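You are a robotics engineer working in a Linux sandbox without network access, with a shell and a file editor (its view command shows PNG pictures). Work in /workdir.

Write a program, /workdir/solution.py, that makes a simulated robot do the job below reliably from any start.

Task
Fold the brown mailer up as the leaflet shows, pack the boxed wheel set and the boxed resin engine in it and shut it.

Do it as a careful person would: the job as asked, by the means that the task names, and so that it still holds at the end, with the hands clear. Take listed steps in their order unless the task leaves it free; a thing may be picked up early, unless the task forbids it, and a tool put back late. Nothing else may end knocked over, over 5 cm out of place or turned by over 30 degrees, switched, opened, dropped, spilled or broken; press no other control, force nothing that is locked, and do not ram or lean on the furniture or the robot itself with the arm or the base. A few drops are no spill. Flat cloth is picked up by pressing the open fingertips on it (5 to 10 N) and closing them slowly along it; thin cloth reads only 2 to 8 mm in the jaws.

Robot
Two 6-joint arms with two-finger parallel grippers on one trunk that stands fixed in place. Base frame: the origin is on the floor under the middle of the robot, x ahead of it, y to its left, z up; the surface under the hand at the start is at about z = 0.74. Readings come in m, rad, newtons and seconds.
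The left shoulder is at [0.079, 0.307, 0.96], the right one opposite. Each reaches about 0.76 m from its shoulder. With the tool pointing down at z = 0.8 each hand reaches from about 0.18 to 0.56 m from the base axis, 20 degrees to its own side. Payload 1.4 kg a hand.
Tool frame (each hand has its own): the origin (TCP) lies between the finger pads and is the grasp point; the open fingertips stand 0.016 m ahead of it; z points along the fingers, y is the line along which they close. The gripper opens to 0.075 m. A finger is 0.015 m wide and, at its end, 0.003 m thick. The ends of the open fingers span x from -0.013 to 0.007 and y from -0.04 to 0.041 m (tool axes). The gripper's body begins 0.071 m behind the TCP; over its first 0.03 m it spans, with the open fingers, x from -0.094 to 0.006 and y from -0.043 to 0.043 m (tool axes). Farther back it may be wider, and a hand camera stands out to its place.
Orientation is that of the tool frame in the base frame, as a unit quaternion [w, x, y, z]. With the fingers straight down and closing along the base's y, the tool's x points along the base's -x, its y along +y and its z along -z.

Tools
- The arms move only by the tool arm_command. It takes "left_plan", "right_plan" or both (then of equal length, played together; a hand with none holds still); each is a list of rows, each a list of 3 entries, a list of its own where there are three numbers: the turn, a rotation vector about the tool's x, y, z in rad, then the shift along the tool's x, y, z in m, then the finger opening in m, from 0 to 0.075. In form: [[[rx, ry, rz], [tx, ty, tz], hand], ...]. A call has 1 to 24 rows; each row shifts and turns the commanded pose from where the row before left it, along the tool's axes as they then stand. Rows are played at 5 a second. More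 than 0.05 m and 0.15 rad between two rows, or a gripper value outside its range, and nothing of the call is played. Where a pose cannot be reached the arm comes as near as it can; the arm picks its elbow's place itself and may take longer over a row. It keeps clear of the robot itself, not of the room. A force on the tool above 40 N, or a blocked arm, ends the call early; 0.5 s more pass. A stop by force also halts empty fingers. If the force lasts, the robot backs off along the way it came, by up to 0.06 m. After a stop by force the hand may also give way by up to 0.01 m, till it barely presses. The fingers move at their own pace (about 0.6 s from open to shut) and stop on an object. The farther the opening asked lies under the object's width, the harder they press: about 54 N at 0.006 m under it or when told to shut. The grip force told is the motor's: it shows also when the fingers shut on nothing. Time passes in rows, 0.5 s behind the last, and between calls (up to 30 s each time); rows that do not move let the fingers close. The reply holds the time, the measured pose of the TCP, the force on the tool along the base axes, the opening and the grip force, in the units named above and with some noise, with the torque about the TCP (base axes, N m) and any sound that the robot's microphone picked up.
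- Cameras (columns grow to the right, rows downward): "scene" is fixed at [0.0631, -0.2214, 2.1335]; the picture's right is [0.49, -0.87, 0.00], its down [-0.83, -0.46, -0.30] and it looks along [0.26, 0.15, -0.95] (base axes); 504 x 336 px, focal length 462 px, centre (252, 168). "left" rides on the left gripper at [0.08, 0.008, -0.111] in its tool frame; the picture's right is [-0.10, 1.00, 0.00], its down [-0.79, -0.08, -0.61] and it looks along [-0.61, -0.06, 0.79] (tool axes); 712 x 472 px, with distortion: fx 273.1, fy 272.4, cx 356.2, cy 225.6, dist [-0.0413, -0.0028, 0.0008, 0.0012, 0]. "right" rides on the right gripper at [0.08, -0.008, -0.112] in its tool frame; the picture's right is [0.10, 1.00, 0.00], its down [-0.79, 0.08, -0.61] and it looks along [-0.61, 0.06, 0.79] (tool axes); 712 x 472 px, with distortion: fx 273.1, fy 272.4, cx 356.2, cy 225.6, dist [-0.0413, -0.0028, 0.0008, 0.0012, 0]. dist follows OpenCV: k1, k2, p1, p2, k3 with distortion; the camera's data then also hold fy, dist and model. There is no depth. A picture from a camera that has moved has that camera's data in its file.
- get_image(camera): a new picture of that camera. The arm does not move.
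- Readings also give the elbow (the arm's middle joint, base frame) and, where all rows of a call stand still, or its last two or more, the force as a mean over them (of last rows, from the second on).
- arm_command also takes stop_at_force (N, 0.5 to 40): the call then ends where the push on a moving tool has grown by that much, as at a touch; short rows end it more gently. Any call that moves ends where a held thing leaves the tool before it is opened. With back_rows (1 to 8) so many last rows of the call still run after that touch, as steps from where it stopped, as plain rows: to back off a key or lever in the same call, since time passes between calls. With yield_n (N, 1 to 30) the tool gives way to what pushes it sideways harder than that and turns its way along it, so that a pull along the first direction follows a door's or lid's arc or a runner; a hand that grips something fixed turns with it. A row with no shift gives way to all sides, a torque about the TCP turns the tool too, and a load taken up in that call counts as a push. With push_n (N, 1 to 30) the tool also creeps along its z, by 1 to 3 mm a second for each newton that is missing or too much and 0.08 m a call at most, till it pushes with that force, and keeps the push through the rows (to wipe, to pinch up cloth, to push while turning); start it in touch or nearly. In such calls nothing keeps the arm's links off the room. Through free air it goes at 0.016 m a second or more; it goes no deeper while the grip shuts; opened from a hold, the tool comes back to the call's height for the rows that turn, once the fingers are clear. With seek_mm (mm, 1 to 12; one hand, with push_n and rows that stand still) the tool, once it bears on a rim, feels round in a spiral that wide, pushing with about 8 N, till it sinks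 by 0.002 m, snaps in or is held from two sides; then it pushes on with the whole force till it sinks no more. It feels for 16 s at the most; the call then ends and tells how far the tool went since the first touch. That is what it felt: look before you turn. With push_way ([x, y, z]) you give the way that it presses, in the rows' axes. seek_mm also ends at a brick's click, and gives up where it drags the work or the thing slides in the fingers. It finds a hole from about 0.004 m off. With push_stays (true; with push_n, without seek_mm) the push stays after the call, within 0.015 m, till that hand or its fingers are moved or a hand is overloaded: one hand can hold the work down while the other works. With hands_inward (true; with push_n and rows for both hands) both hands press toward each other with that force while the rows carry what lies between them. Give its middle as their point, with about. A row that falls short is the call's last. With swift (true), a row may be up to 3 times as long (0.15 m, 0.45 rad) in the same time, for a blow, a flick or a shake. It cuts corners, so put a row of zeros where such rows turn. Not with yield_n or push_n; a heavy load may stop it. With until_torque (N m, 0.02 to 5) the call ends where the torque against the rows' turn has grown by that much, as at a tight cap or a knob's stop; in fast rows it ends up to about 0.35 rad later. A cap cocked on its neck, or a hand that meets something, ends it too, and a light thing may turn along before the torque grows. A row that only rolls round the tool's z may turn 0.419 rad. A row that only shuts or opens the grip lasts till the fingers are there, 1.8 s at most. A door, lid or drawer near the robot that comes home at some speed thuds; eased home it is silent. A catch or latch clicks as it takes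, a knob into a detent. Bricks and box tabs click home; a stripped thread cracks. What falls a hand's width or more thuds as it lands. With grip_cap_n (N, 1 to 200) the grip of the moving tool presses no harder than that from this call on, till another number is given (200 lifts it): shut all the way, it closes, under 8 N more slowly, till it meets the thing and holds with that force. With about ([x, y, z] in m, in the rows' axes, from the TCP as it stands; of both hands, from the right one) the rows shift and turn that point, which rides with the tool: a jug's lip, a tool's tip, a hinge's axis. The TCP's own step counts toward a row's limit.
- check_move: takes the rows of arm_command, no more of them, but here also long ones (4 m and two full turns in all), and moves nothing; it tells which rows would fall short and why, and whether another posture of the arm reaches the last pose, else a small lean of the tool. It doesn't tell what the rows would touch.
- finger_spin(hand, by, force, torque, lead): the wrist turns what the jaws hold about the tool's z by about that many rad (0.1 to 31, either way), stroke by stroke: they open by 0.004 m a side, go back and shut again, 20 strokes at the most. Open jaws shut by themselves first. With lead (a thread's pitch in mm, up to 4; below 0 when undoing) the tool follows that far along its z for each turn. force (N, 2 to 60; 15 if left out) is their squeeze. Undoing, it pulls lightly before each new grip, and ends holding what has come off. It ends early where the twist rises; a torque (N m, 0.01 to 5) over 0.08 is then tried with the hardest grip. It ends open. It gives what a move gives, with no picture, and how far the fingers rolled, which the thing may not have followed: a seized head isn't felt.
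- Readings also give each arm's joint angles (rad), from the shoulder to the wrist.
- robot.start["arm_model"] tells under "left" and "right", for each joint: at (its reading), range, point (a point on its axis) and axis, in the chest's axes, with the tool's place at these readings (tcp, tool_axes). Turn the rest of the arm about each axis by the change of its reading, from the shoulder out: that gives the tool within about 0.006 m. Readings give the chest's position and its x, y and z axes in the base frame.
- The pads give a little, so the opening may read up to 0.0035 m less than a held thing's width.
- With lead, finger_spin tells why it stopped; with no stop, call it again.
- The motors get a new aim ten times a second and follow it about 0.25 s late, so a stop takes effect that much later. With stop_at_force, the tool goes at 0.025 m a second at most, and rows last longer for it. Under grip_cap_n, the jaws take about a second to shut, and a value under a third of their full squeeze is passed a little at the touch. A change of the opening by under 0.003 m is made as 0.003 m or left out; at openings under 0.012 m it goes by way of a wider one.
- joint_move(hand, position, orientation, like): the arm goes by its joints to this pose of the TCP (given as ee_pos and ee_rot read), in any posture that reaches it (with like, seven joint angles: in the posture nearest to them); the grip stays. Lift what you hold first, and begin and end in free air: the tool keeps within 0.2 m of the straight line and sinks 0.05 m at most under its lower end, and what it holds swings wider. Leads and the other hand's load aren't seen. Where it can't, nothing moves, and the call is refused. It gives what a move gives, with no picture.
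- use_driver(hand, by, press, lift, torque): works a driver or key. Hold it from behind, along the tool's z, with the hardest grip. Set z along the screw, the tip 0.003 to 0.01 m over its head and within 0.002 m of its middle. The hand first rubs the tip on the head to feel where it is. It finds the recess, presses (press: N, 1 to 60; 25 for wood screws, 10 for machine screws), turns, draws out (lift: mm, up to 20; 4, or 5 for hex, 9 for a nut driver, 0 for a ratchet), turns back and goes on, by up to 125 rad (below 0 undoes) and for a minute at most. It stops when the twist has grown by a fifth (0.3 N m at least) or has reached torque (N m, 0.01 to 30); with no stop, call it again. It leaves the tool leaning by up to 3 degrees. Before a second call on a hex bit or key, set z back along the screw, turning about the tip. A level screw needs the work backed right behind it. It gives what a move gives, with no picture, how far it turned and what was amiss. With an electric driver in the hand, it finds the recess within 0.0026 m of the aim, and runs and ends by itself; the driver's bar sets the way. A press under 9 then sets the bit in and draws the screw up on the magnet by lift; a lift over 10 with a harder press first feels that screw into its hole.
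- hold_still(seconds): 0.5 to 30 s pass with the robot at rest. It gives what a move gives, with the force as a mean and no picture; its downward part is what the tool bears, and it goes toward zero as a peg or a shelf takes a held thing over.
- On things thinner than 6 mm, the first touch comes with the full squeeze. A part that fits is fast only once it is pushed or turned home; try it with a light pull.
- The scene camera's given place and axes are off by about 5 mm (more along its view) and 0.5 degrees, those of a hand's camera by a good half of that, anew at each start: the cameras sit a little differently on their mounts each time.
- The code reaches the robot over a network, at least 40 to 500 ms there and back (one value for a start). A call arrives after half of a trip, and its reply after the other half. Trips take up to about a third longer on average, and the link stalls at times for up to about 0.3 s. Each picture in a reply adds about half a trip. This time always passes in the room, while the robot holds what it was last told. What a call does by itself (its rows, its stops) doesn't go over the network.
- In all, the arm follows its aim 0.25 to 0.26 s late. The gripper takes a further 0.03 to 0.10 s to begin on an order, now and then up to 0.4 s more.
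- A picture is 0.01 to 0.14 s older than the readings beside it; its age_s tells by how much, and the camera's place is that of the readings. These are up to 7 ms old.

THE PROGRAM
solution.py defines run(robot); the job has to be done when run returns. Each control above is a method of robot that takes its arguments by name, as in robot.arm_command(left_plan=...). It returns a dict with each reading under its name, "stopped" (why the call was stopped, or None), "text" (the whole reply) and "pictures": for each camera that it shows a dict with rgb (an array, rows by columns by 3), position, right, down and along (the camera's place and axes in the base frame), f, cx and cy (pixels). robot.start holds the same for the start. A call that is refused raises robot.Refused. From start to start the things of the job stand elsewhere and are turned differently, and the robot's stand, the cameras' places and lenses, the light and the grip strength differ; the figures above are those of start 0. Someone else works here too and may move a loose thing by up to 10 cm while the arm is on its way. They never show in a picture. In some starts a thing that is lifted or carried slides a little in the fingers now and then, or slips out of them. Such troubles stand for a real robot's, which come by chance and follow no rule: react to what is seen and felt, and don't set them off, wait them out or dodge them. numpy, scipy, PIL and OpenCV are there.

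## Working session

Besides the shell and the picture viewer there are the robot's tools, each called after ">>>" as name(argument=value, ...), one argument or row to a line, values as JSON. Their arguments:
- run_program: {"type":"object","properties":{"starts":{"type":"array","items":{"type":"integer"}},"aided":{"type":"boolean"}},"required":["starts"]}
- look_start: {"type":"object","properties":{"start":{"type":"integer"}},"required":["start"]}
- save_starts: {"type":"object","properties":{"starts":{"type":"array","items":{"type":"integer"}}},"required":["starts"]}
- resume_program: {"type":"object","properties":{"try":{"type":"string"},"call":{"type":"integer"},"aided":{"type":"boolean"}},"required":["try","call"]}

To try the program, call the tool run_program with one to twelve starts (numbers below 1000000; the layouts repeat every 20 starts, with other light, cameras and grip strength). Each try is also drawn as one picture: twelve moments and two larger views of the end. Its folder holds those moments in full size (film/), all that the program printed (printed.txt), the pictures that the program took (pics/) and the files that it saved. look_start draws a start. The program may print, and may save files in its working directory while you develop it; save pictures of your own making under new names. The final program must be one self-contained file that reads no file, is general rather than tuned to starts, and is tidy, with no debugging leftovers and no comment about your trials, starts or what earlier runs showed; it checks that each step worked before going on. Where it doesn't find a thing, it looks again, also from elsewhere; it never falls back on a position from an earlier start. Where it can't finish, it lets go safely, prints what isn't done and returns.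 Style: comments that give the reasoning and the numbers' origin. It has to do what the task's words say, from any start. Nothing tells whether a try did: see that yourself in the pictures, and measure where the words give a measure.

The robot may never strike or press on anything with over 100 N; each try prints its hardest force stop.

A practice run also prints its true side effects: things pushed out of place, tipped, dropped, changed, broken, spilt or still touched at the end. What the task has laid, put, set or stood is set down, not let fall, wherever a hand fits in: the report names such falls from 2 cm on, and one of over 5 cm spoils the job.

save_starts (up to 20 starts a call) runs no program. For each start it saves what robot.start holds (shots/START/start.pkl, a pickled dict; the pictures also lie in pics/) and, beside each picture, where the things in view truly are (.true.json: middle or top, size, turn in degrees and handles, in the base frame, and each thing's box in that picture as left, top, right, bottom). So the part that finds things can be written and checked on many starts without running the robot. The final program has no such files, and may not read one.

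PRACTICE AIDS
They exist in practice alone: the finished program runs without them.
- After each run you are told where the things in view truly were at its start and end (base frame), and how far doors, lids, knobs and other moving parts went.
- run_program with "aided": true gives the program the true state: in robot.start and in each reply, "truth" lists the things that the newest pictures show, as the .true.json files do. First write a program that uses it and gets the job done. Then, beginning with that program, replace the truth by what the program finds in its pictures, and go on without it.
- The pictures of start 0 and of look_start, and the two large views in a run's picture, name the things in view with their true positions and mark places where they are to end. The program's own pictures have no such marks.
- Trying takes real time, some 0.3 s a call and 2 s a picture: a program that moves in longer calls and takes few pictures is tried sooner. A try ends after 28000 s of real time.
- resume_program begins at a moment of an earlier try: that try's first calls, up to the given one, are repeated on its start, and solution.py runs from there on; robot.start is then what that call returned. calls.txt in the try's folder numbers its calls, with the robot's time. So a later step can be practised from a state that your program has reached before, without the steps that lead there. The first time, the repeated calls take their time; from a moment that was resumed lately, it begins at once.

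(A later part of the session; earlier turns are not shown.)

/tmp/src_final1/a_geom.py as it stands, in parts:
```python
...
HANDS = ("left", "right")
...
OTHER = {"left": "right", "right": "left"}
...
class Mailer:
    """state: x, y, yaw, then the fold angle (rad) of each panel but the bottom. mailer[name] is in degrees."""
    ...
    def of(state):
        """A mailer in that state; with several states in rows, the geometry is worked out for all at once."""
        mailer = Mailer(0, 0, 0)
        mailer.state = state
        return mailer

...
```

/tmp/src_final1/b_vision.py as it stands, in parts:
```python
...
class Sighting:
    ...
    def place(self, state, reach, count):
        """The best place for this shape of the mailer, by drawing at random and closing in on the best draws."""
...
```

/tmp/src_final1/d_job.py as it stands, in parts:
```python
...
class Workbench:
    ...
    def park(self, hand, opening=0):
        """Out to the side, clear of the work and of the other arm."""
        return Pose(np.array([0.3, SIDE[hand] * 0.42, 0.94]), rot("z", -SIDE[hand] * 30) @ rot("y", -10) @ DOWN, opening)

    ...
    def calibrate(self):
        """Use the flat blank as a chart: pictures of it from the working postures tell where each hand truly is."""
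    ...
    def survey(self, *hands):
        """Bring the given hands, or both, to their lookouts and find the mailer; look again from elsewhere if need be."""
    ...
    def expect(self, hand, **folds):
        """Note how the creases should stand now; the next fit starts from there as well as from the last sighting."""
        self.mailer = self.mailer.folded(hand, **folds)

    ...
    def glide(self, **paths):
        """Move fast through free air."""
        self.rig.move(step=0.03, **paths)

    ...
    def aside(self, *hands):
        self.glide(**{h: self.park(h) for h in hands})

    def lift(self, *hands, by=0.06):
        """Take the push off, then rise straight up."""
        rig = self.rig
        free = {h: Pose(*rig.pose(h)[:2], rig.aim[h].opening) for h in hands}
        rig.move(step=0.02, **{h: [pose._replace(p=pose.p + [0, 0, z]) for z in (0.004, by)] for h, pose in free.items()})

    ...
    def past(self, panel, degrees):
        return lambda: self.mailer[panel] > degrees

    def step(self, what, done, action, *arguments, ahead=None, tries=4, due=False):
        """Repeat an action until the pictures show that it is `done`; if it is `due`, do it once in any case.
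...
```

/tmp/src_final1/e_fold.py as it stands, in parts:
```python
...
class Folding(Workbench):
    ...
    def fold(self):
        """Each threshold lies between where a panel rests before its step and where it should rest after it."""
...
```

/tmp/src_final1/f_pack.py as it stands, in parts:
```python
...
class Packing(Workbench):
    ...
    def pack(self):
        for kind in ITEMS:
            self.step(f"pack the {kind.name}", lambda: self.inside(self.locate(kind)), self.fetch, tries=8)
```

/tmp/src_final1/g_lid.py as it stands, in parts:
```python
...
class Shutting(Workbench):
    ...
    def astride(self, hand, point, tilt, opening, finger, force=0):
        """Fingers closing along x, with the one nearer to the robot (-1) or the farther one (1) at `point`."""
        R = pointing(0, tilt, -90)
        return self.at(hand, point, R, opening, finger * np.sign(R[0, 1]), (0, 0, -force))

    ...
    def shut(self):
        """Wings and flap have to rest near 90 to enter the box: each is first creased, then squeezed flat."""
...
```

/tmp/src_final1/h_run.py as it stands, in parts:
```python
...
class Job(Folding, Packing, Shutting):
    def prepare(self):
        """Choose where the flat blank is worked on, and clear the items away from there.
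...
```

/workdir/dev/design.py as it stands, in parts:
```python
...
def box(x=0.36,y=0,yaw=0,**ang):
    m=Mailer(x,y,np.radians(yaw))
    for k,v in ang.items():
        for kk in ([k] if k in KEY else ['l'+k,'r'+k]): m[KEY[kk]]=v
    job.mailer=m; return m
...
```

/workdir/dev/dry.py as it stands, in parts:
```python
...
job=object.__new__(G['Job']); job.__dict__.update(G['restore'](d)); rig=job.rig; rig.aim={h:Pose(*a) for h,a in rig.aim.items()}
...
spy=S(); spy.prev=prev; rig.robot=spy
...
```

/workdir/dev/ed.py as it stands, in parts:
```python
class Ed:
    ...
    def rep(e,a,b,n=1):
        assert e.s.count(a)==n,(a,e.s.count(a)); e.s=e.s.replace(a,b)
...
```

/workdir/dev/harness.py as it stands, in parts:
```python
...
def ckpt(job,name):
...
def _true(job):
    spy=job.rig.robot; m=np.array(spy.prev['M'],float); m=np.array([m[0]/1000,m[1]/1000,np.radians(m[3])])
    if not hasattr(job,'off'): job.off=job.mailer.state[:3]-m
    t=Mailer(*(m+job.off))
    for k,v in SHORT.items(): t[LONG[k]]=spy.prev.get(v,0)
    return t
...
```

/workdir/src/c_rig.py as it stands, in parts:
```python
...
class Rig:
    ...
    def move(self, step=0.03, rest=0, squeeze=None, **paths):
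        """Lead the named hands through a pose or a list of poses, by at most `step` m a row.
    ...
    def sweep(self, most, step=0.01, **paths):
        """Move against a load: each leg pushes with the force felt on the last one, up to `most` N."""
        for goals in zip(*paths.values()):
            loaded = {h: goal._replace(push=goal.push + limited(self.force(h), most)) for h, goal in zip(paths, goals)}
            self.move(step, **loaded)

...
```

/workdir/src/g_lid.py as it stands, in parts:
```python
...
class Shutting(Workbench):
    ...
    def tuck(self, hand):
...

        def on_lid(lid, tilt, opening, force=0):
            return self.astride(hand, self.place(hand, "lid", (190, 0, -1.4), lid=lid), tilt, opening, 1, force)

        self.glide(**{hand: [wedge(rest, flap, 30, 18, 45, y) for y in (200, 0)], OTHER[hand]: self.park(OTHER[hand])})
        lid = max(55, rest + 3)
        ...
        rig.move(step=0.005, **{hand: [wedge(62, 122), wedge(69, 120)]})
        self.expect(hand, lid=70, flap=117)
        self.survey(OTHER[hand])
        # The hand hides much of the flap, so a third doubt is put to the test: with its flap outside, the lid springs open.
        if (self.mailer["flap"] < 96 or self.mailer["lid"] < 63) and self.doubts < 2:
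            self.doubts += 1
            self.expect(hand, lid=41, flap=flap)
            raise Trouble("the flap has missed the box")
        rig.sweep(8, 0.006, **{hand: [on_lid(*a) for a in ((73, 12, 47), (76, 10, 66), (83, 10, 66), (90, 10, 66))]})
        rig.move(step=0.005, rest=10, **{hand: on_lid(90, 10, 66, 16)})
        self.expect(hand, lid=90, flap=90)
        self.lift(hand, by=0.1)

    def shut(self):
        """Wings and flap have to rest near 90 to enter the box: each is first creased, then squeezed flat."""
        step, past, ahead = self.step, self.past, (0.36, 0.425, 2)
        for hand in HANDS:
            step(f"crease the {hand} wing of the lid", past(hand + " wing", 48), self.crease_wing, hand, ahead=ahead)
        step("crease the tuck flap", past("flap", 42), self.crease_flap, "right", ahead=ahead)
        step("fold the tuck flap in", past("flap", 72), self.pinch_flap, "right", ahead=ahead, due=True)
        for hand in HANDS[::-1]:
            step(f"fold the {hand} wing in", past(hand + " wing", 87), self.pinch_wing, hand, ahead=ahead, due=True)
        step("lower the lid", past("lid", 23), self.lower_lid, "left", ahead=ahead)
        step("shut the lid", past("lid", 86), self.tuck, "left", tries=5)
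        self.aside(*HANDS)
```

View /tmp/lid_end.png

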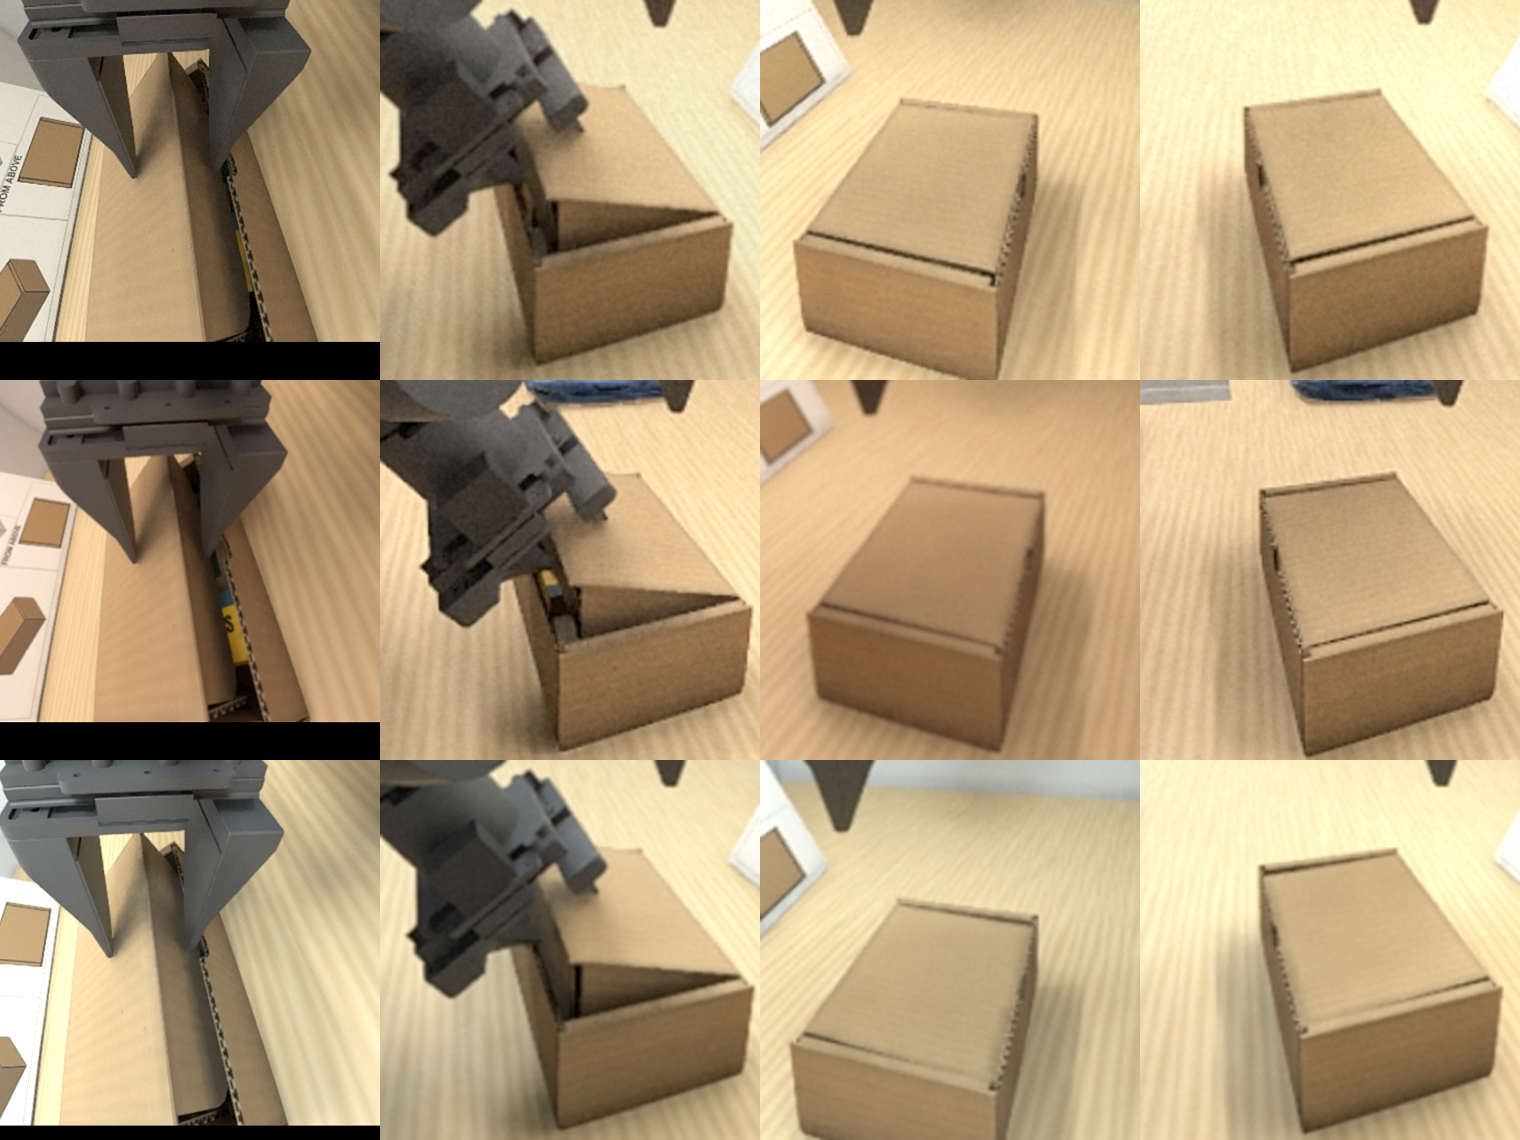

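View /tmp/ends_099.png

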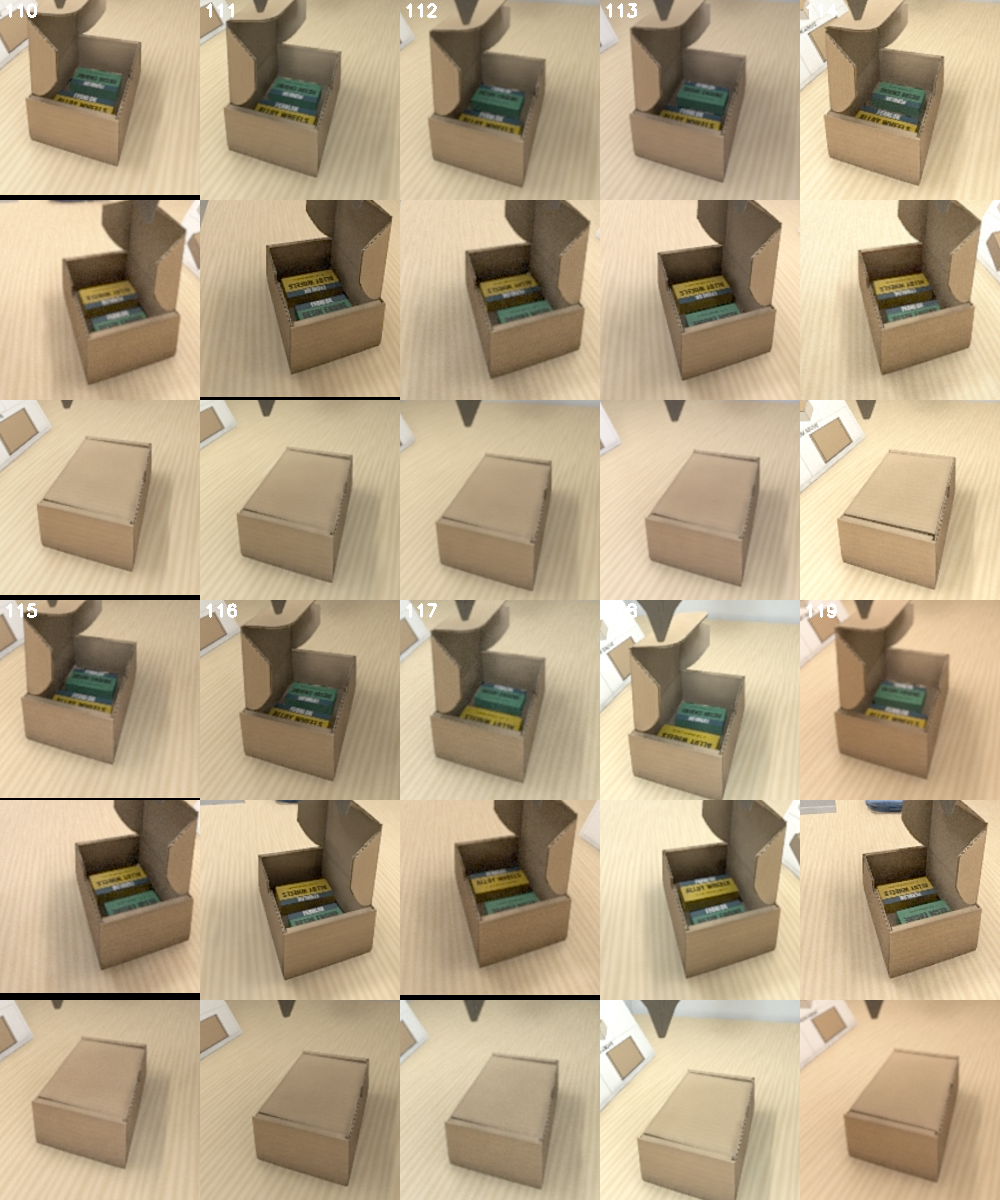

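```bash
cd /workdir && cat dev/harness.py; cat dev/mk.py; cat dev/x1.py; tail -22 runs/097_start76/log.txt | cut -c1-330
```

```text
# ---- development harness
import pickle, base64, time, traceback
np.set_printoptions(precision=1,suppress=True,linewidth=220)
SHORT={'front wall':'F','back wall':'B','lid':'L','tuck flap':'T'}
LONG={'front wall':'front','back wall':'back','lid':'lid','tuck flap':'flap'}
for _h in HANDS:
    for _a,_b,_c in(('front ear','fe','front ear'),('back ear','be','back ear'),('outer wall','o','outer'),('wall top','t','top'),('inner wall','i','inner'),('lid wing','w','wing')):
        SHORT[_h+' '+_a]=_h[0]+_b; LONG[_h+' '+_a]=_h+' '+_c
class Spy:
    def __init__(s,robot,n=0):
        s._r=robot; s.start=robot.start; s.Refused=robot.Refused; s.n=n; s.log=[]; s.truth=robot.start.get('truth'); s.rig=None; s.job=None; s.verbose=False; s.prev={}
    def true_mailer(s):
        return s.prev
    def changes(s):
        out=[]
        for t in s.truth or []:
            n=t['name']
            if n=='brown mailer': k,v='M',(round(t['centre'][0]*1000),round(t['centre'][1]*1000),round(t['centre'][2]*1000-741),round(t['yaw']+90),t['tilt'])
            elif n.startswith('boxed'): k,v=n[6:11],(round(t['centre'][0]*1000),round(t['centre'][1]*1000),round(t['centre'][2]*1000-749),round(t['yaw']),t['tilt'])
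            elif 'now' in t and n[13:] in SHORT: k,v=SHORT[n[13:]],round(t['now'])
            else: continue
            if s.prev.get(k,0)!=v: out.append(f'{k}={v}'.replace(' ',''))
            s.prev[k]=v
        T={t['name'][13:]:t for t in s.truth or []}
        for k,wall,sg in(('B','back',1),('F','front',-1)):
            ears=[T[n] for n in T if n.endswith(wall+' ear')]
            if wall+' wall' not in T and ears and 'M' in s.prev:
                M=s.prev['M']; t=ears[0]; c=rot('z',M[3]).T@(np.array(t['centre'])*1000-[M[0],M[1],741+M[2]])
                if len(ears)>1: c2=rot('z',M[3]).T@(np.array(ears[1]['centre'])*1000-[M[0],M[1],741+M[2]])
                a=lambda c,t:np.degrees(np.arctan2(c[2],sg*c[0]-56.5)-np.arctan2(25*np.sin(np.radians(t['now'])),30))
                v=round(a(c,t) if len(ears)<2 else (a(c,t)+a(c2,ears[1]))/2)
                if abs(v-s.prev.get(k,0))>4: out.append(f'{k}~{v}'); s.prev[k]=v
        return ' '.join(out)
    def __getattr__(s,name):
        def call(**kw):
            r=getattr(s._r,name)(**kw); s.n+=1; s.truth=r.get('truth')
            ex={k:v for k,v in r.items() if not k.startswith(('left_','right_','chest','text','time','truth','pictures','taken','stops so','stopped in','head')) and 'joints allow' not in k and v}
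            ch=s.changes(); msg=''
            e=dict(n=s.n,name=name,r={k:v for k,v in r.items() if k!='pictures'},true=dict(s.prev))
            if name=='get_image':
                e.update(cam=kw['camera'],pic=r['pictures'][kw['camera']],reading={k:v for k,v in s.rig.reading.items() if k!='pictures'},x=s.rig.calibration.x.copy()); msg='pic '+kw['camera']
                if getattr(s.job,'mailer',None) is not None: e['state']=s.job.mailer.state.copy()
            elif 'left_ee_pos' in r and s.rig:
                s.rig.reading=r; m=getattr(s.job,'mailer',None)
                for h in HANDS:
                    if h+'_plan' in kw and m is not None:
                        p,R,g,*_=s.rig.pose(h); f=lambda v:','.join('%.0f'%x for x in v); mir=np.array([1,SIDE[h],1])
                        tips=[m.axes.T@(p+R@[0.004,k*SIDE[h]*g/2,0.016]-m.origin)*1000*mir for k in((-1,1) if g>0.006 else (0,))]
                        msg+=' %s %s F%s%s'%(h[0].upper(),'|'.join(map(f,tips)),','.join('%.1f'%x for x in m.axes.T@s.rig.force(h)*mir),' g%.0f/%.0f'%(g*1000,r[h+'_grasp_force']) if g>0.0005 else '')
                msg=msg.replace(', ',',')
                e['poses']={h:tuple(s.rig.pose(h)) for h in HANDS}; e['cmd']=dict(s.rig.command); e['aim']={h:tuple(a) for h,a in s.rig.aim.items()}
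                if m is not None: e['state']=m.state.copy()
            s.log.append(e)
            if s.verbose or ex: LOG(s.n,msg,ch,ex or '')
            return r
        return call
_lines=[]
def LOG(*a): _lines.append(' '.join(str(x) for x in a))
def ckpt(job,name):
    spy=job.rig.robot; job.rig.robot=None
    def st(o):
        if isinstance(o,(Rig,Calibration,Arm,Mailer)): return ('__obj__',type(o).__name__,st(o.__dict__))
        if isinstance(o,Pose): return tuple(o)
        if isinstance(o,(View,Item,Fit)): return None
        if isinstance(o,dict): return {k:st(v) for k,v in o.items() if k!='pictures'}
        return o
    pickle.dump((spy.n,spy.prev,st(job.__dict__)),open(f'ck_{name}.pkl','wb')); job.rig.robot=spy
    LOG('CKPT',name,spy.n)
def restore(o):
    if isinstance(o,tuple) and len(o)==3 and isinstance(o[0],str) and o[0]=='__obj__':
        x=object.__new__(globals()[o[1]]); x.__dict__.update(restore(o[2]))
        if o[1]=='Rig': x.__dict__.setdefault('slack',{h:np.zeros(6) for h in HANDS}); x.__dict__.setdefault('carrying',False); x.__dict__.setdefault('clicks',0)
        return x
    if isinstance(o,dict): return {k:restore(v) for k,v in o.items()}
    return o
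def run(robot):
    if STATE:
        n,prev,d=pickle.loads(base64.b64decode(STATE)); spy=Spy(robot,n); spy.prev=prev
        job=object.__new__(Job); job.__dict__.update(restore(d)); job.rig.robot=spy; job.rig.aim={h:Pose(*a) for h,a in job.rig.aim.items()}
    else:
        spy=Spy(robot); job=Job(spy)
    spy.rig=job.rig; spy.job=job
    try: experiment(job,spy)
    except Exception as x: LOG([(f.name,f.line[:60]) for f in traceback.extract_tb(x.__traceback__)[1:]],repr(x)); print('EXC')
    ckpt(job,'end')
    pickle.dump(spy.log,open('log.pkl','wb')); open('log.txt','w').write('\n'.join(_lines)+'\n')
def thing(spy,name):
    t=[t for t in spy.truth if t['name']==name]; return t[0] if t else None
def sync(job,spy):
    m=np.array(spy.prev['M'],float); m=np.array([m[0]/1000,m[1]/1000,np.radians(m[3])])
    if not hasattr(job,'off'): job.off=job.mailer.state[:3]-m
    job.mailer.state[:3]=m+job.off
    for k,v in SHORT.items():
        if v in spy.prev: job.mailer[LONG[k]]=spy.prev[v]
def _state(m): return ' '.join('%s=%.0f'%(SHORT[k],m[v]) for k,v in LONG.items() if abs(m[v])>2)
KEYS=['x','y','a']+[[SHORT[k] for k,v in LONG.items() if v==n][0] for n in NAMES[1:]]
def _true(job):
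    spy=job.rig.robot; m=np.array(spy.prev['M'],float); m=np.array([m[0]/1000,m[1]/1000,np.radians(m[3])])
    if not hasattr(job,'off'): job.off=job.mailer.state[:3]-m
    t=Mailer(*(m+job.off))
    for k,v in SHORT.items(): t[LONG[k]]=spy.prev.get(v,0)
    return t
_track0,_locate0=Job.track,Job.locate
def _track(job):
    spy=job.rig.robot; before=job.seen.state.copy(); ok=_track0(job); f=_FOUND[0]
    spy.log[-1].update(before=before,latched=set(job.latched),found=f.state.copy())
    flag='' if ok and f.support>0.66 else ' s%.2f'%f.support
    if 'M' in spy.prev:
        t=_true(job); d=(f.state-t.state)*np.r_[1000,1000,[57.3]*17]
        for h in 'lr': d[KEYS.index(h+'i')]+=d[KEYS.index(h+'t')]; d[KEYS.index(h+'t')]=0
        flag+=''.join(' %s%+.0f'%(k,x) for k,x,l in zip(KEYS,d,[4.5,4.5,2.5]+[8]*16) if abs(x)>l)
        LOG('  M',spy.prev['M'],_state(t)+('|'+flag[1:] if flag else ''))
    else: LOG('  M',(round(f.state[0]*1000),round(f.state[1]*1000),round(f.state[2]*57.3)),_state(Mailer.of(f.state))+('|'+flag[1:] if flag else ''))
    return ok
def _locate(job,kind):
    it=_locate0(job,kind); LOG('  item',kind.name[:5],job.rig.robot.prev.get(kind.name[:5],(round(it.origin[0]*1000),round(it.origin[1]*1000)))); return it
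def _note(job,what): ckpt(job,str(job.rig.robot.n)); _lines[-1]='STEP %d %s t=%.0f'%(job.rig.robot.n,what,job.rig.reading['time'])
Job.track=_track; Job.locate=_locate

_step0,_solve0,_FOUND=Job.step,Sighting.solve,[None]
def _solve(s): _FOUND[0]=_solve0(s); return _FOUND[0]
def _step(job,what,done,action,*a,**k):
    if getattr(job,'resuming',False): k['due']=False
    def act(*a):
        job.note(what)
        try: action(*a)
        except Trouble as t: LOG('TROUBLE',t); raise
    return _step0(job,what,done,act,*a,**k)
def _note2(job,what): job.resuming=False; _note(job,what)
Job.step=_step; Job.note=_note2; Job.doubts=0; Sighting.solve=_solve
# mk.py x1 [RUN CKPT [CALL]]: CALL moves the checkpoint's arm state to that call of the same run
import sys,glob,base64,pickle
import numpy as np
src=''.join(open(f).read() for f in sorted(glob.glob('/workdir/src/*.py')))
st=''
if len(sys.argv)>2:
    d=sorted(glob.glob(f'/workdir/runs/{sys.argv[2]}{"" if "_" in sys.argv[2] else "_*"}'))[-1]; b=open(f'{d}/ck_{sys.argv[3]}.pkl','rb').read()
    if len(sys.argv)>4:
        _,_,J=pickle.loads(b); n=int(sys.argv[4]); L=pickle.load(open(d+'/log.pkl','rb')); e=[e for e in L if e['n']<=n and 'cmd' in e][-1]; R=J['rig'][2]
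        R['reading']=e['r']; R['command']=e['cmd']; R['aim']=e.get('aim') or {h:(*e['poses'][h][:2],0 if e['r'][h+'_grasp_force']>3 else e['poses'][h][2]) for h in e['poses']}
        if 'state' in e: J['mailer'][2]['state']=e['state']
        b=pickle.dumps((n,e['true'],J))
    st=base64.b64encode(b).decode(); print(d,pickle.loads(b)[0])
out=src+'\n'+open('/workdir/dev/harness.py').read()+f'\nSTATE={st!r}\n'+open('/workdir/dev/'+sys.argv[1]+'.py').read()
compile(out,'solution.py','exec'); open('/workdir/solution.py','w').write(out)
def experiment(job,spy):
    spy.verbose=True
    if job.mailer is None:
        job.calibrate()
        if 'M' in spy.prev: _true(job)
        ckpt(job,'cal')
    else:
        job.__dict__.setdefault('latched',{h for h in HANDS if job.mailer[h+' top']>76}); job.resuming=True; job.seen=job.mailer.moved(0); job.survey()
    if getattr(job,'flat',None) is None: job.prepare()
    if job.mailer['left wing']<40: job.fold(); job.pack()
    job.shut()
  M (370, -11, 0, -1, 0) F=90 B=91 L=24 T=87 lfe=90 lbe=90 lo=90 lt=93 li=87 lw=94 rfe=90 rbe=90 ro=90 rt=93 ri=87 rw=93|lw+9
STEP 558 shut the lid t=1188
559  L -31,-0,188|41,-0,211 F-0.2,0.2,0.4 g75/0 R -69,414,184 F0.0,0.1,-0.5  
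560  L -52,-2,94|6,-2,107 F-0.1,0.1,-4.0 g59/0 M=(369,-11,0,0,0) resin=(376,-46,3,1,0) T=99 L=50 
561  L -43,-1,81|-2,-1,99 F0.8,0.3,-2.2 g44/1 M=(366,-11,0,0,0) wheel=(375,24,3,-178,0) resin=(374,-46,3,1,0) T=117 L=59 
562  L -44,-1,59|-9,-1,86 F1.0,0.3,-2.6 g44/2 L=71 
563  R -51,211,239 F0.4,-0.2,-0.3  
564 pic left  
565 pic right  
  M (366, -11, 0, 0, 0) F=90 B=91 L=71 T=117 lfe=90 lbe=90 lo=90 lt=93 li=87 lw=94 rfe=90 rbe=90 ro=90 rt=93 ri=87 rw=93
566  L -53,-0,77|-6,-0,88 F0.1,0.2,-2.3 g48/0 T=104 L=69 
567  L -71,-0,71|-6,-0,84 F-1.1,0.1,-1.9 g67/1 M=(364,-10,0,0,0) wheel=(374,25,3,-178,0) resin=(372,-45,3,1,0) L=70 
568  L -75,-1,63|-10,-1,75 F-1.5,0.1,-1.9 g67/0 M=(363,-10,0,0,0) wheel=(373,25,3,-178,0) resin=(371,-45,3,1,0) T=99 L=79 
569  L -78,-1,58|-12,-1,70 F-1.2,0.2,-3.1 g67/1 M=(362,-10,0,0,0) wheel=(371,26,3,-178,0) resin=(370,-45,3,1,0) T=96 L=84 
570  L -82,-0,50|-16,-0,61 F-0.4,-0.0,-14.5 g67/2 M=(359,-10,0,-1,0) wheel=(369,26,3,-178,0) resin=(367,-45,3,1,0) T=90 L=91 F=89 
571  L -82,-1,151|-16,-0,162 F0.2,0.0,-0.4 g67/0  
572  L -49,210,240 F-0.2,-0.0,0.2 R -50,209,240 F-0.2,0.3,0.4  
573 pic left  
574 pic right  
  M (359, -10, 0, -1, 0) F=89 B=91 L=91 T=90 lfe=90 lbe=90 lo=90 lt=93 li=87 lw=94 rfe=90 rbe=90 ro=90 rt=93 ri=87 rw=93
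575  L -64,426,184 F0.1,-0.1,-0.5 R -58,414,183 F-0.1,0.1,0.1  
CKPT end 575
```

```bash
cd /workdir && cat > solution.py <<'EOF'
def run(robot):
    def show(r):
        print(round(r.get('time',0)), {t['name'][13:]:t['now'] for t in r['truth'] if t['name'][13:] in('lid','tuck flap','back wall','front wall')}, r.get('heard',''))
    show(robot.get_image(camera='scene'))
    for s in (2,5,10,30,30,30):
        robot.hold_still(seconds=s)
        show(robot.get_image(camera='scene'))
EOF
```

```text
(no output)
```

>>> resume_program(
  try="099_start114",
  call=563,
  aided=true,
)

```text
start 114: the program ran to its end; ended at 1448 s after 13 calls; force stops 0; side effects: none; picture: runs/100_start114/film.png
truly, at the start (base frame, m): brown mailer middle [0.253, -0.026, 0.741], turned -116.0 degrees; boxed wheel set middle [0.446, 0.226, 0.749], turned -135.0 degrees; brown mailer inside top [0.256, -0.028, 0.743], turned -116.0 degrees; boxed resin engine middle [0.469, -0.28, 0.749], turned -44.0 degrees; brown mailer left outer wall middle [0.308, 0.086, 0.741], turned to -0.0 degrees (shut 90.0, open 0.0); brown mailer left front ear middle [0.226, 0.115, 0.741], turned to -0.0 degrees (shut 90.0, open 0.0); brown mailer left wall top middle [0.323, 0.117, 0.741], turned to 0.0 degrees (shut 90.0, open 0.0); brown mailer front wall middle [0.174, 0.012, 0.741], turned to 0.0 degrees (shut 90.0, open 0.0); brown mailer left inner wall middle [0.339, 0.148, 0.741], turned to 0.0 degrees (shut 90.0, open 0.0); brown mailer left back ear middle [0.381, 0.038, 0.741], turned to 0.0 degrees (shut 90.0, open 0.0); brown mailer back wall middle [0.332, -0.065, 0.741], turned to -0.0 degrees (shut 90.0, open 0.0); brown mailer left lid wing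 middle [0.456, -0.009, 0.741], turned to 0.0 degrees (shut 90.0, open 0.0); brown mailer right outer wall middle [0.197, -0.138, 0.741], turned to -0.0 degrees (shut 90.0, open 0.0); brown mailer lid middle [0.409, -0.104, 0.741], turned to -0.0 degrees (shut 90.0, open 0.0); brown mailer right back ear middle [0.279, -0.168, 0.741], turned to 0.0 degrees (shut 90.0, open 0.0); brown mailer right wall top middle [0.182, -0.17, 0.741], turned to 0.0 degrees (shut 90.0, open 0.0)
truly, at the end (base frame, m): brown mailer middle [0.374, -0.003, 0.741], turned -87.0 degrees; boxed wheel set middle [0.378, 0.033, 0.752], turned -179.0 degrees; brown mailer inside top [0.378, -0.003, 0.743], turned -87.0 degrees; boxed resin engine middle [0.381, -0.038, 0.752], turned 1.0 degrees; brown mailer lid middle [0.374, -0.003, 0.805], turned to 88.1 degrees (shut 90.0, open 0.0); brown mailer tuck flap middle [0.32, -0.006, 0.778], turned to 91.5 degrees (shut 90.0, open 0.0); brown mailer front wall middle [0.317, -0.006, 0.773], turned to 89.2 degrees (shut 90.0, open 0.0); brown mailer right wall top middle [0.379, -0.093, 0.804], turned to 92.7 degrees (shut 90.0, open 0.0); brown mailer left wall top middle [0.368, 0.087, 0.804], turned to 92.8 degrees (shut 90.0, open 0.0); brown mailer right lid wing middle [0.378, -0.084, 0.782], turned to 92.4 degrees (shut 90.0, open 0.0); brown mailer left lid wing middle [0.369, 0.077, 0.782], turned to 93.3 degrees (shut 90.0, open 0.0); brown mailer right inner wall middle [0.379, -0.089, 0.773], turned to 86.6 degrees (shut 90.0, open 0.0); brown mailer right outer wall middle [0.379, -0.096, 0.773], turned to 89.6 degrees (shut 90.0, open 0.0); brown mailer back wall middle [0.43, 0.0, 0.773], turned to 91.2 degrees (shut 90.0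, open 0.0); brown mailer left front ear middle [0.337, 0.085, 0.772], turned to 89.5 degrees (shut 90.0, open 0.0); brown mailer left inner wall middle [0.369, 0.083, 0.773], turned to 86.6 degrees (shut 90.0, open 0.0)
truly, parts that move: brown mailer left outer wall turns from 90 (shut) to 0 (open) degrees: -0 at the start, -0.2 to 92.2 on the way, 89.6 at the end; brown mailer left front ear turns from 90 (shut) to 0 (open) degrees: -0 at the start, -5 to 115.9 on the way, 89.5 at the end; brown mailer left wall top turns from 90 (shut) to 0 (open) degrees: 0 at the start, -1.4 to 94 on the way, 92.8 at the end; brown mailer front wall turns from 90 (shut) to 0 (open) degrees: 0 at the start, 0 to 137.3 on the way, 89.2 at the end; brown mailer left inner wall turns from 90 (shut) to 0 (open) degrees: 0 at the start, 0 to 131.9 on the way, 86.6 at the end; brown mailer left back ear turns from 90 (shut) to 0 (open) degrees: 0 at the start, -9.9 to 114.3 on the way, 89.5 at the end; brown mailer back wall turns from 90 (shut) to 0 (open) degrees: -0 at the start, -0.1 to 137.8 on the way, 91.2 at the end; brown mailer left lid wing turns from 90 (shut) to 0 (open) degrees: 0 at the start, -25.9 to 163.3 on the way, 93.3 at the end
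0 {'lid': 88.1, 'tuck flap': 91.5, 'front wall': 89.2, 'back wall': 91.2} 
0 {'lid': 88.1, 'tuck flap': 91.5, 'front wall': 89.2, 'back wall': 91.2} 
0 {'lid': 88.1, 'tuck flap': 91.5, 'front wall': 89.2, 'back wall': 91.2} 
0 {'lid': 88.1, 'tuck flap': 91.5, 'front wall': 89.2, 'back wall': 91.2} 
0 {'lid': 88.1, 'tuck flap': 91.5, 'front wall': 89.2, 'back wall': 91.2} 
0 {'lid': 88.1, 'tuck flap': 91.5, 'front wall': 89.2, 'back wall': 91.2} 
0 {'lid': 88.1, 'tuck flap': 91.5, 'front wall': 89.2, 'back wall': 91.2}
```

```bash
cd /workdir && cat > solution.py <<'EOF'
import numpy as np
from scipy.spatial.transform import Rotation
def run(robot):
    def show(r):
        t=robot.get_image(camera='scene')['truth']
        print(np.round(r['left_ee_pos'],4), r['left_contact_force'], r['left_grip_width'], [x['centre'] for x in t if x['name']=='brown mailer'], {x['name'][13:]:x['now'] for x in t if x['name'][13:] in('lid','tuck flap')}, r.get('heard',''))
        return r
    r=show(robot.start)
    w,x,y,z=r['left_ee_rot']; R=Rotation.from_quat([x,y,z,w]).as_matrix()
    for i in range(12):
        r=show(robot.arm_command(left_plan=[[[0,0,0],(R.T@[0,0,0.002]).tolist(),0.066]]*2))
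EOF
```

```text
(no output)
```

>>> resume_program(
  try="099_start114",
  call=562,
  aided=true,
)

```text
start 114: the program ran to its end; ended at 1352 s after 25 calls; force stops 0; side effects: swap mailer lid is still touched; picture: runs/101_start114/film.png
truly, at the start (base frame, m): brown mailer middle [0.253, -0.026, 0.741], turned -116.0 degrees; boxed wheel set middle [0.446, 0.226, 0.749], turned -135.0 degrees; brown mailer inside top [0.256, -0.028, 0.743], turned -116.0 degrees; boxed resin engine middle [0.469, -0.28, 0.749], turned -44.0 degrees; brown mailer left outer wall middle [0.308, 0.086, 0.741], turned to -0.0 degrees (shut 90.0, open 0.0); brown mailer left front ear middle [0.226, 0.115, 0.741], turned to -0.0 degrees (shut 90.0, open 0.0); brown mailer left wall top middle [0.323, 0.117, 0.741], turned to 0.0 degrees (shut 90.0, open 0.0); brown mailer front wall middle [0.174, 0.012, 0.741], turned to 0.0 degrees (shut 90.0, open 0.0); brown mailer left inner wall middle [0.339, 0.148, 0.741], turned to 0.0 degrees (shut 90.0, open 0.0); brown mailer left back ear middle [0.381, 0.038, 0.741], turned to 0.0 degrees (shut 90.0, open 0.0); brown mailer back wall middle [0.332, -0.065, 0.741], turned to -0.0 degrees (shut 90.0, open 0.0); brown mailer left lid wing middle [0.456, -0.009, 0.741], turned to 0.0 degrees (shut 90.0, open 0.0); brown mailer right outer wall middle [0.197, -0.138, 0.741], turned to -0.0 degrees (shut 90.0, open 0.0); brown mailer lid middle [0.409, -0.104, 0.741], turned to -0.0 degrees (shut 90.0, open 0.0); brown mailer right back ear middle [0.279, -0.168, 0.741], turned to 0.0 degrees (shut 90.0, open 0.0); brown mailer right wall top middle [0.182, -0.17, 0.741], turned to 0.0 degrees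 (shut 90.0, open 0.0)
truly, at the end (base frame, m): brown mailer middle [0.361, 0.001, 0.741], turned -87.0 degrees; boxed wheel set middle [0.367, 0.037, 0.752], turned 180.0 degrees; brown mailer inside top [0.365, 0.002, 0.743], turned -87.0 degrees; boxed resin engine middle [0.369, -0.034, 0.752], turned 1.0 degrees; brown mailer front wall middle [0.304, -0.001, 0.773], turned to 89.2 degrees (shut 90.0, open 0.0); brown mailer tuck flap middle [0.308, -0.001, 0.772], turned to 90.1 degrees (shut 90.0, open 0.0); brown mailer lid middle [0.361, 0.001, 0.802], turned to 90.9 degrees (shut 90.0, open 0.0); brown mailer left front ear middle [0.325, 0.09, 0.772], turned to 89.5 degrees (shut 90.0, open 0.0); brown mailer left lid wing middle [0.358, 0.082, 0.779], turned to 93.3 degrees (shut 90.0, open 0.0); brown mailer right lid wing middle [0.366, -0.079, 0.779], turned to 92.4 degrees (shut 90.0, open 0.0); brown mailer left wall top middle [0.357, 0.092, 0.804], turned to 92.7 degrees (shut 90.0, open 0.0); brown mailer right wall top middle [0.365, -0.089, 0.804], turned to 92.7 degrees (shut 90.0, open 0.0); brown mailer left inner wall middle [0.357, 0.088, 0.773], turned to 86.6 degrees (shut 90.0, open 0.0); brown mailer right inner wall middle [0.365, -0.085, 0.773], turned to 86.6 degrees (shut 90.0, open 0.0); brown mailer left outer wall middle [0.357, 0.095, 0.773], turned to 89.6 degrees (shut 90.0, open 0.0); brown mailer right outer wall middle [0.366, -0.092, 0.773], turned to 89.6 degrees (shut 90.0, open 0.0)
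truly, parts that move: brown mailer left outer wall turns from 90 (shut) to 0 (open) degrees: -0 at the start, -0.2 to 92.2 on the way, 89.6 at the end; brown mailer left front ear turns from 90 (shut) to 0 (open) degrees: -0 at the start, -5 to 115.9 on the way, 89.5 at the end; brown mailer left wall top turns from 90 (shut) to 0 (open) degrees: 0 at the start, -1.4 to 94 on the way, 92.7 at the end; brown mailer front wall turns from 90 (shut) to 0 (open) degrees: 0 at the start, 0 to 137.3 on the way, 89.2 at the end; brown mailer left inner wall turns from 90 (shut) to 0 (open) degrees: 0 at the start, 0 to 131.9 on the way, 86.6 at the end; brown mailer left back ear turns from 90 (shut) to 0 (open) degrees: 0 at the start, -9.9 to 114.3 on the way, 89.5 at the end; brown mailer back wall turns from 90 (shut) to 0 (open) degrees: -0 at the start, -0.1 to 137.8 on the way, 91.2 at the end; brown mailer left lid wing turns from 90 (shut) to 0 (open) degrees: 0 at the start, -25.9 to 163.3 on the way, 93.3 at the end
[ 0.3304 -0.0113  0.8119] [1.4, -2.6, 15.3] 0.0666 [[0.374, -0.003, 0.741]] {'tuck flap': 92.4, 'lid': 91.3} 
[ 0.3303 -0.0112  0.8121] [2.5, -0.6, 14.4] 0.0666 [[0.374, -0.003, 0.741]] {'tuck flap': 92.4, 'lid': 91.3} 
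[ 0.3307 -0.0106  0.8123] [0.5, 0.0, 11.5] 0.0666 [[0.374, -0.003, 0.741]] {'tuck flap': 92.4, 'lid': 91.3} 
[ 0.3303 -0.0103  0.8124] [-0.6, 2.1, 10.8] 0.0666 [[0.374, -0.003, 0.741]] {'tuck flap': 92.3, 'lid': 91.3} 
[ 0.33   -0.0102  0.8129] [1.7, -0.8, 7.1] 0.0666 [[0.374, -0.003, 0.741]] {'tuck flap': 92.3, 'lid': 91.3} 
[ 0.3298 -0.0103  0.8134] [1.3, 0.9, 7.0] 0.0666 [[0.374, -0.003, 0.741]] {'tuck flap': 92.3, 'lid': 91.2} 
[ 0.3288 -0.0102  0.814 ] [1.0, 0.0, 7.3] 0.0666 [[0.373, -0.003, 0.741]] {'tuck flap': 92.3, 'lid': 91.2} 
[ 0.3253 -0.0093  0.8149] [1.2, 1.3, 5.3] 0.0666 [[0.37, -0.002, 0.741]] {'tuck flap': 92.1, 'lid': 91.2} 
[ 0.3208 -0.008   0.8164] [0.3, 1.0, 2.5] 0.0666 [[0.366, -0.001, 0.741]] {'tuck flap': 91.7, 'lid': 91.2} 
[ 0.3168 -0.007   0.8174] [0.0, 1.4, 1.9] 0.0666 [[0.363, 0.0, 0.741]] {'tuck flap': 91.7, 'lid': 91.2} 
[ 0.3123 -0.0046  0.8187] [-0.3, 0.9, 0.5] 0.0666 [[0.362, 0.001, 0.741]] {'tuck flap': 90.6, 'lid': 91.2} 
[ 0.3078 -0.0018  0.8195] [-3.9, 5.0, 0.5] 0.0666 [[0.361, 0.001, 0.741]] {'tuck flap': 90.1, 'lid': 91.0} 
[3.065e-01 4.000e-04 8.203e-01] [-1.3, 1.6, 0.9] 0.0666 [[0.361, 0.001, 0.741]] {'tuck flap': 90.1, 'lid': 90.9}
```

```bash
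cd /workdir && python3 - <<'EOF'
import pickle,glob,numpy as np
exec(open('src/a_geom.py').read())
out=[]
for d in sorted(glob.glob('runs/09[67]_*')):
    L=pickle.load(open(d+'/log.pkl','rb')); e=[e for e in L if 'found' in e][-1]
    m=Mailer.of(e['found']); out.append((round(m['lid'],1),e['true'].get('L')))
print(out)
EOF
```

```text
[(91.1, 91), (91.2, 91), (91.0, 91), (91.4, 91), (91.1, 91), (90.9, 91), (90.9, 91), (91.2, 91), (45.4, 44), (91.1, 91), (90.9, 91), (91.0, 91), (90.9, 91), (90.8, 91), (91.1, 91), (90.9, 91), (91.0, 91), (90.9, 91), (91.0, 91), (90.9, 91), (91.1, 91), (91.0, 91)]
```

```bash
cd /workdir && cat > /tmp/e_lid.py <<'EOF'
exec(open('/workdir/dev/ed.py').read())
with Ed('g_') as e:
    e.rep('''        def on_lid(lid, tilt, opening, force=0):
            return self.astride(hand, self.place(hand, "lid", (190, 0, -1.4), lid=lid), tilt, opening, 1, force)

''', '')
    e.rep('''        rig.sweep(8, 0.006, **{hand: [on_lid(*a) for a in ((73, 12, 47), (76, 10, 66), (83, 10, 66), (90, 10, 66))]})
        rig.move(step=0.005, rest=10, **{hand: on_lid(90, 10, 66, 16)})
        self.expect(hand, lid=90, flap=90)
        self.lift(hand, by=0.1)
''', '''        rig.sweep(8, 0.006, **{hand: [self.on_lid(hand, 73, 0, 12, 47)] + [self.on_lid(hand, lid) for lid in (76, 83, 90)]})
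        self.bear_on_lid(hand)

    def on_lid(self, hand, lid, force=0, tilt=10, opening=66):
        """The far finger on the lid, 4 cm from its fold, and the near one in front of the box."""
        return self.astride(hand, self.place(hand, "lid", (190, 0, -1.4), lid=lid), tilt, opening, 1, force)

    def bear_on_lid(self, hand):
        """Press the lid home, and ease off slowly so that the flap can spring out against the front wall first."""
        self.rig.move(step=0.005, rest=10, **{hand: self.on_lid(hand, 90, 16)})
        self.rig.move(step=0.005, **{hand: self.on_lid(hand, 90, 8)})
        self.rig.move(step=0.0004, rest=5, **{hand: self.on_lid(hand, 90)})
        self.expect(hand, lid=90, flap=90)
        self.lift(hand, by=0.1)

    def press_lid(self, hand):
        """Press a lid down that is tucked in but stands proud of the walls."""
        pose = self.on_lid(hand, self.mailer["lid"])
        way = [pose._replace(p=pose.p + [0, 0, z]) for z in (0.1, 0.015)]
        self.glide(**{hand: way, OTHER[hand]: self.park(OTHER[hand])})
        self.rig.move(step=0.005, **{hand: pose})
        self.bear_on_lid(hand)
''')
    e.rep('''        step("shut the lid", past("lid", 86), self.tuck, "left", tries=5)
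''', '''        step("tuck the lid in", past("lid", 78), self.tuck, "left", tries=5)
        step("press the lid flush", past("lid", 89), self.press_lid, "left")
''')
EOF
python3 /tmp/e_lid.py; awk 'length>128 {print FILENAME": "FNR": "length}' src/*.py
cat > dev/x3.py <<'EOF'
def experiment(job,spy):
    spy.verbose=True
    job.calibrate(); _true(job); ckpt(job,'cal')
    job.prepare(); job.fold(); job.pack(); job.shut()
    job.survey()
    job.step("press again", job.past("lid", 89), job.press_lid, "left", due=True); job.aside(*HANDS)
EOF
python3 dev/mk.py x1 097_start76 cal && python3 dev/dry.py | grep "dry ok"; python3 dev/mk.py x3 && tail -5 solution.py
```

```text
/workdir/runs/097_start76 37
dry ok, 1090 s
    spy.verbose=True
    job.calibrate(); _true(job); ckpt(job,'cal')
    job.prepare(); job.fold(); job.pack(); job.shut()
    job.survey()
    job.step("press again", job.past("lid", 89), job.press_lid, "left", due=True); job.aside(*HANDS)
```

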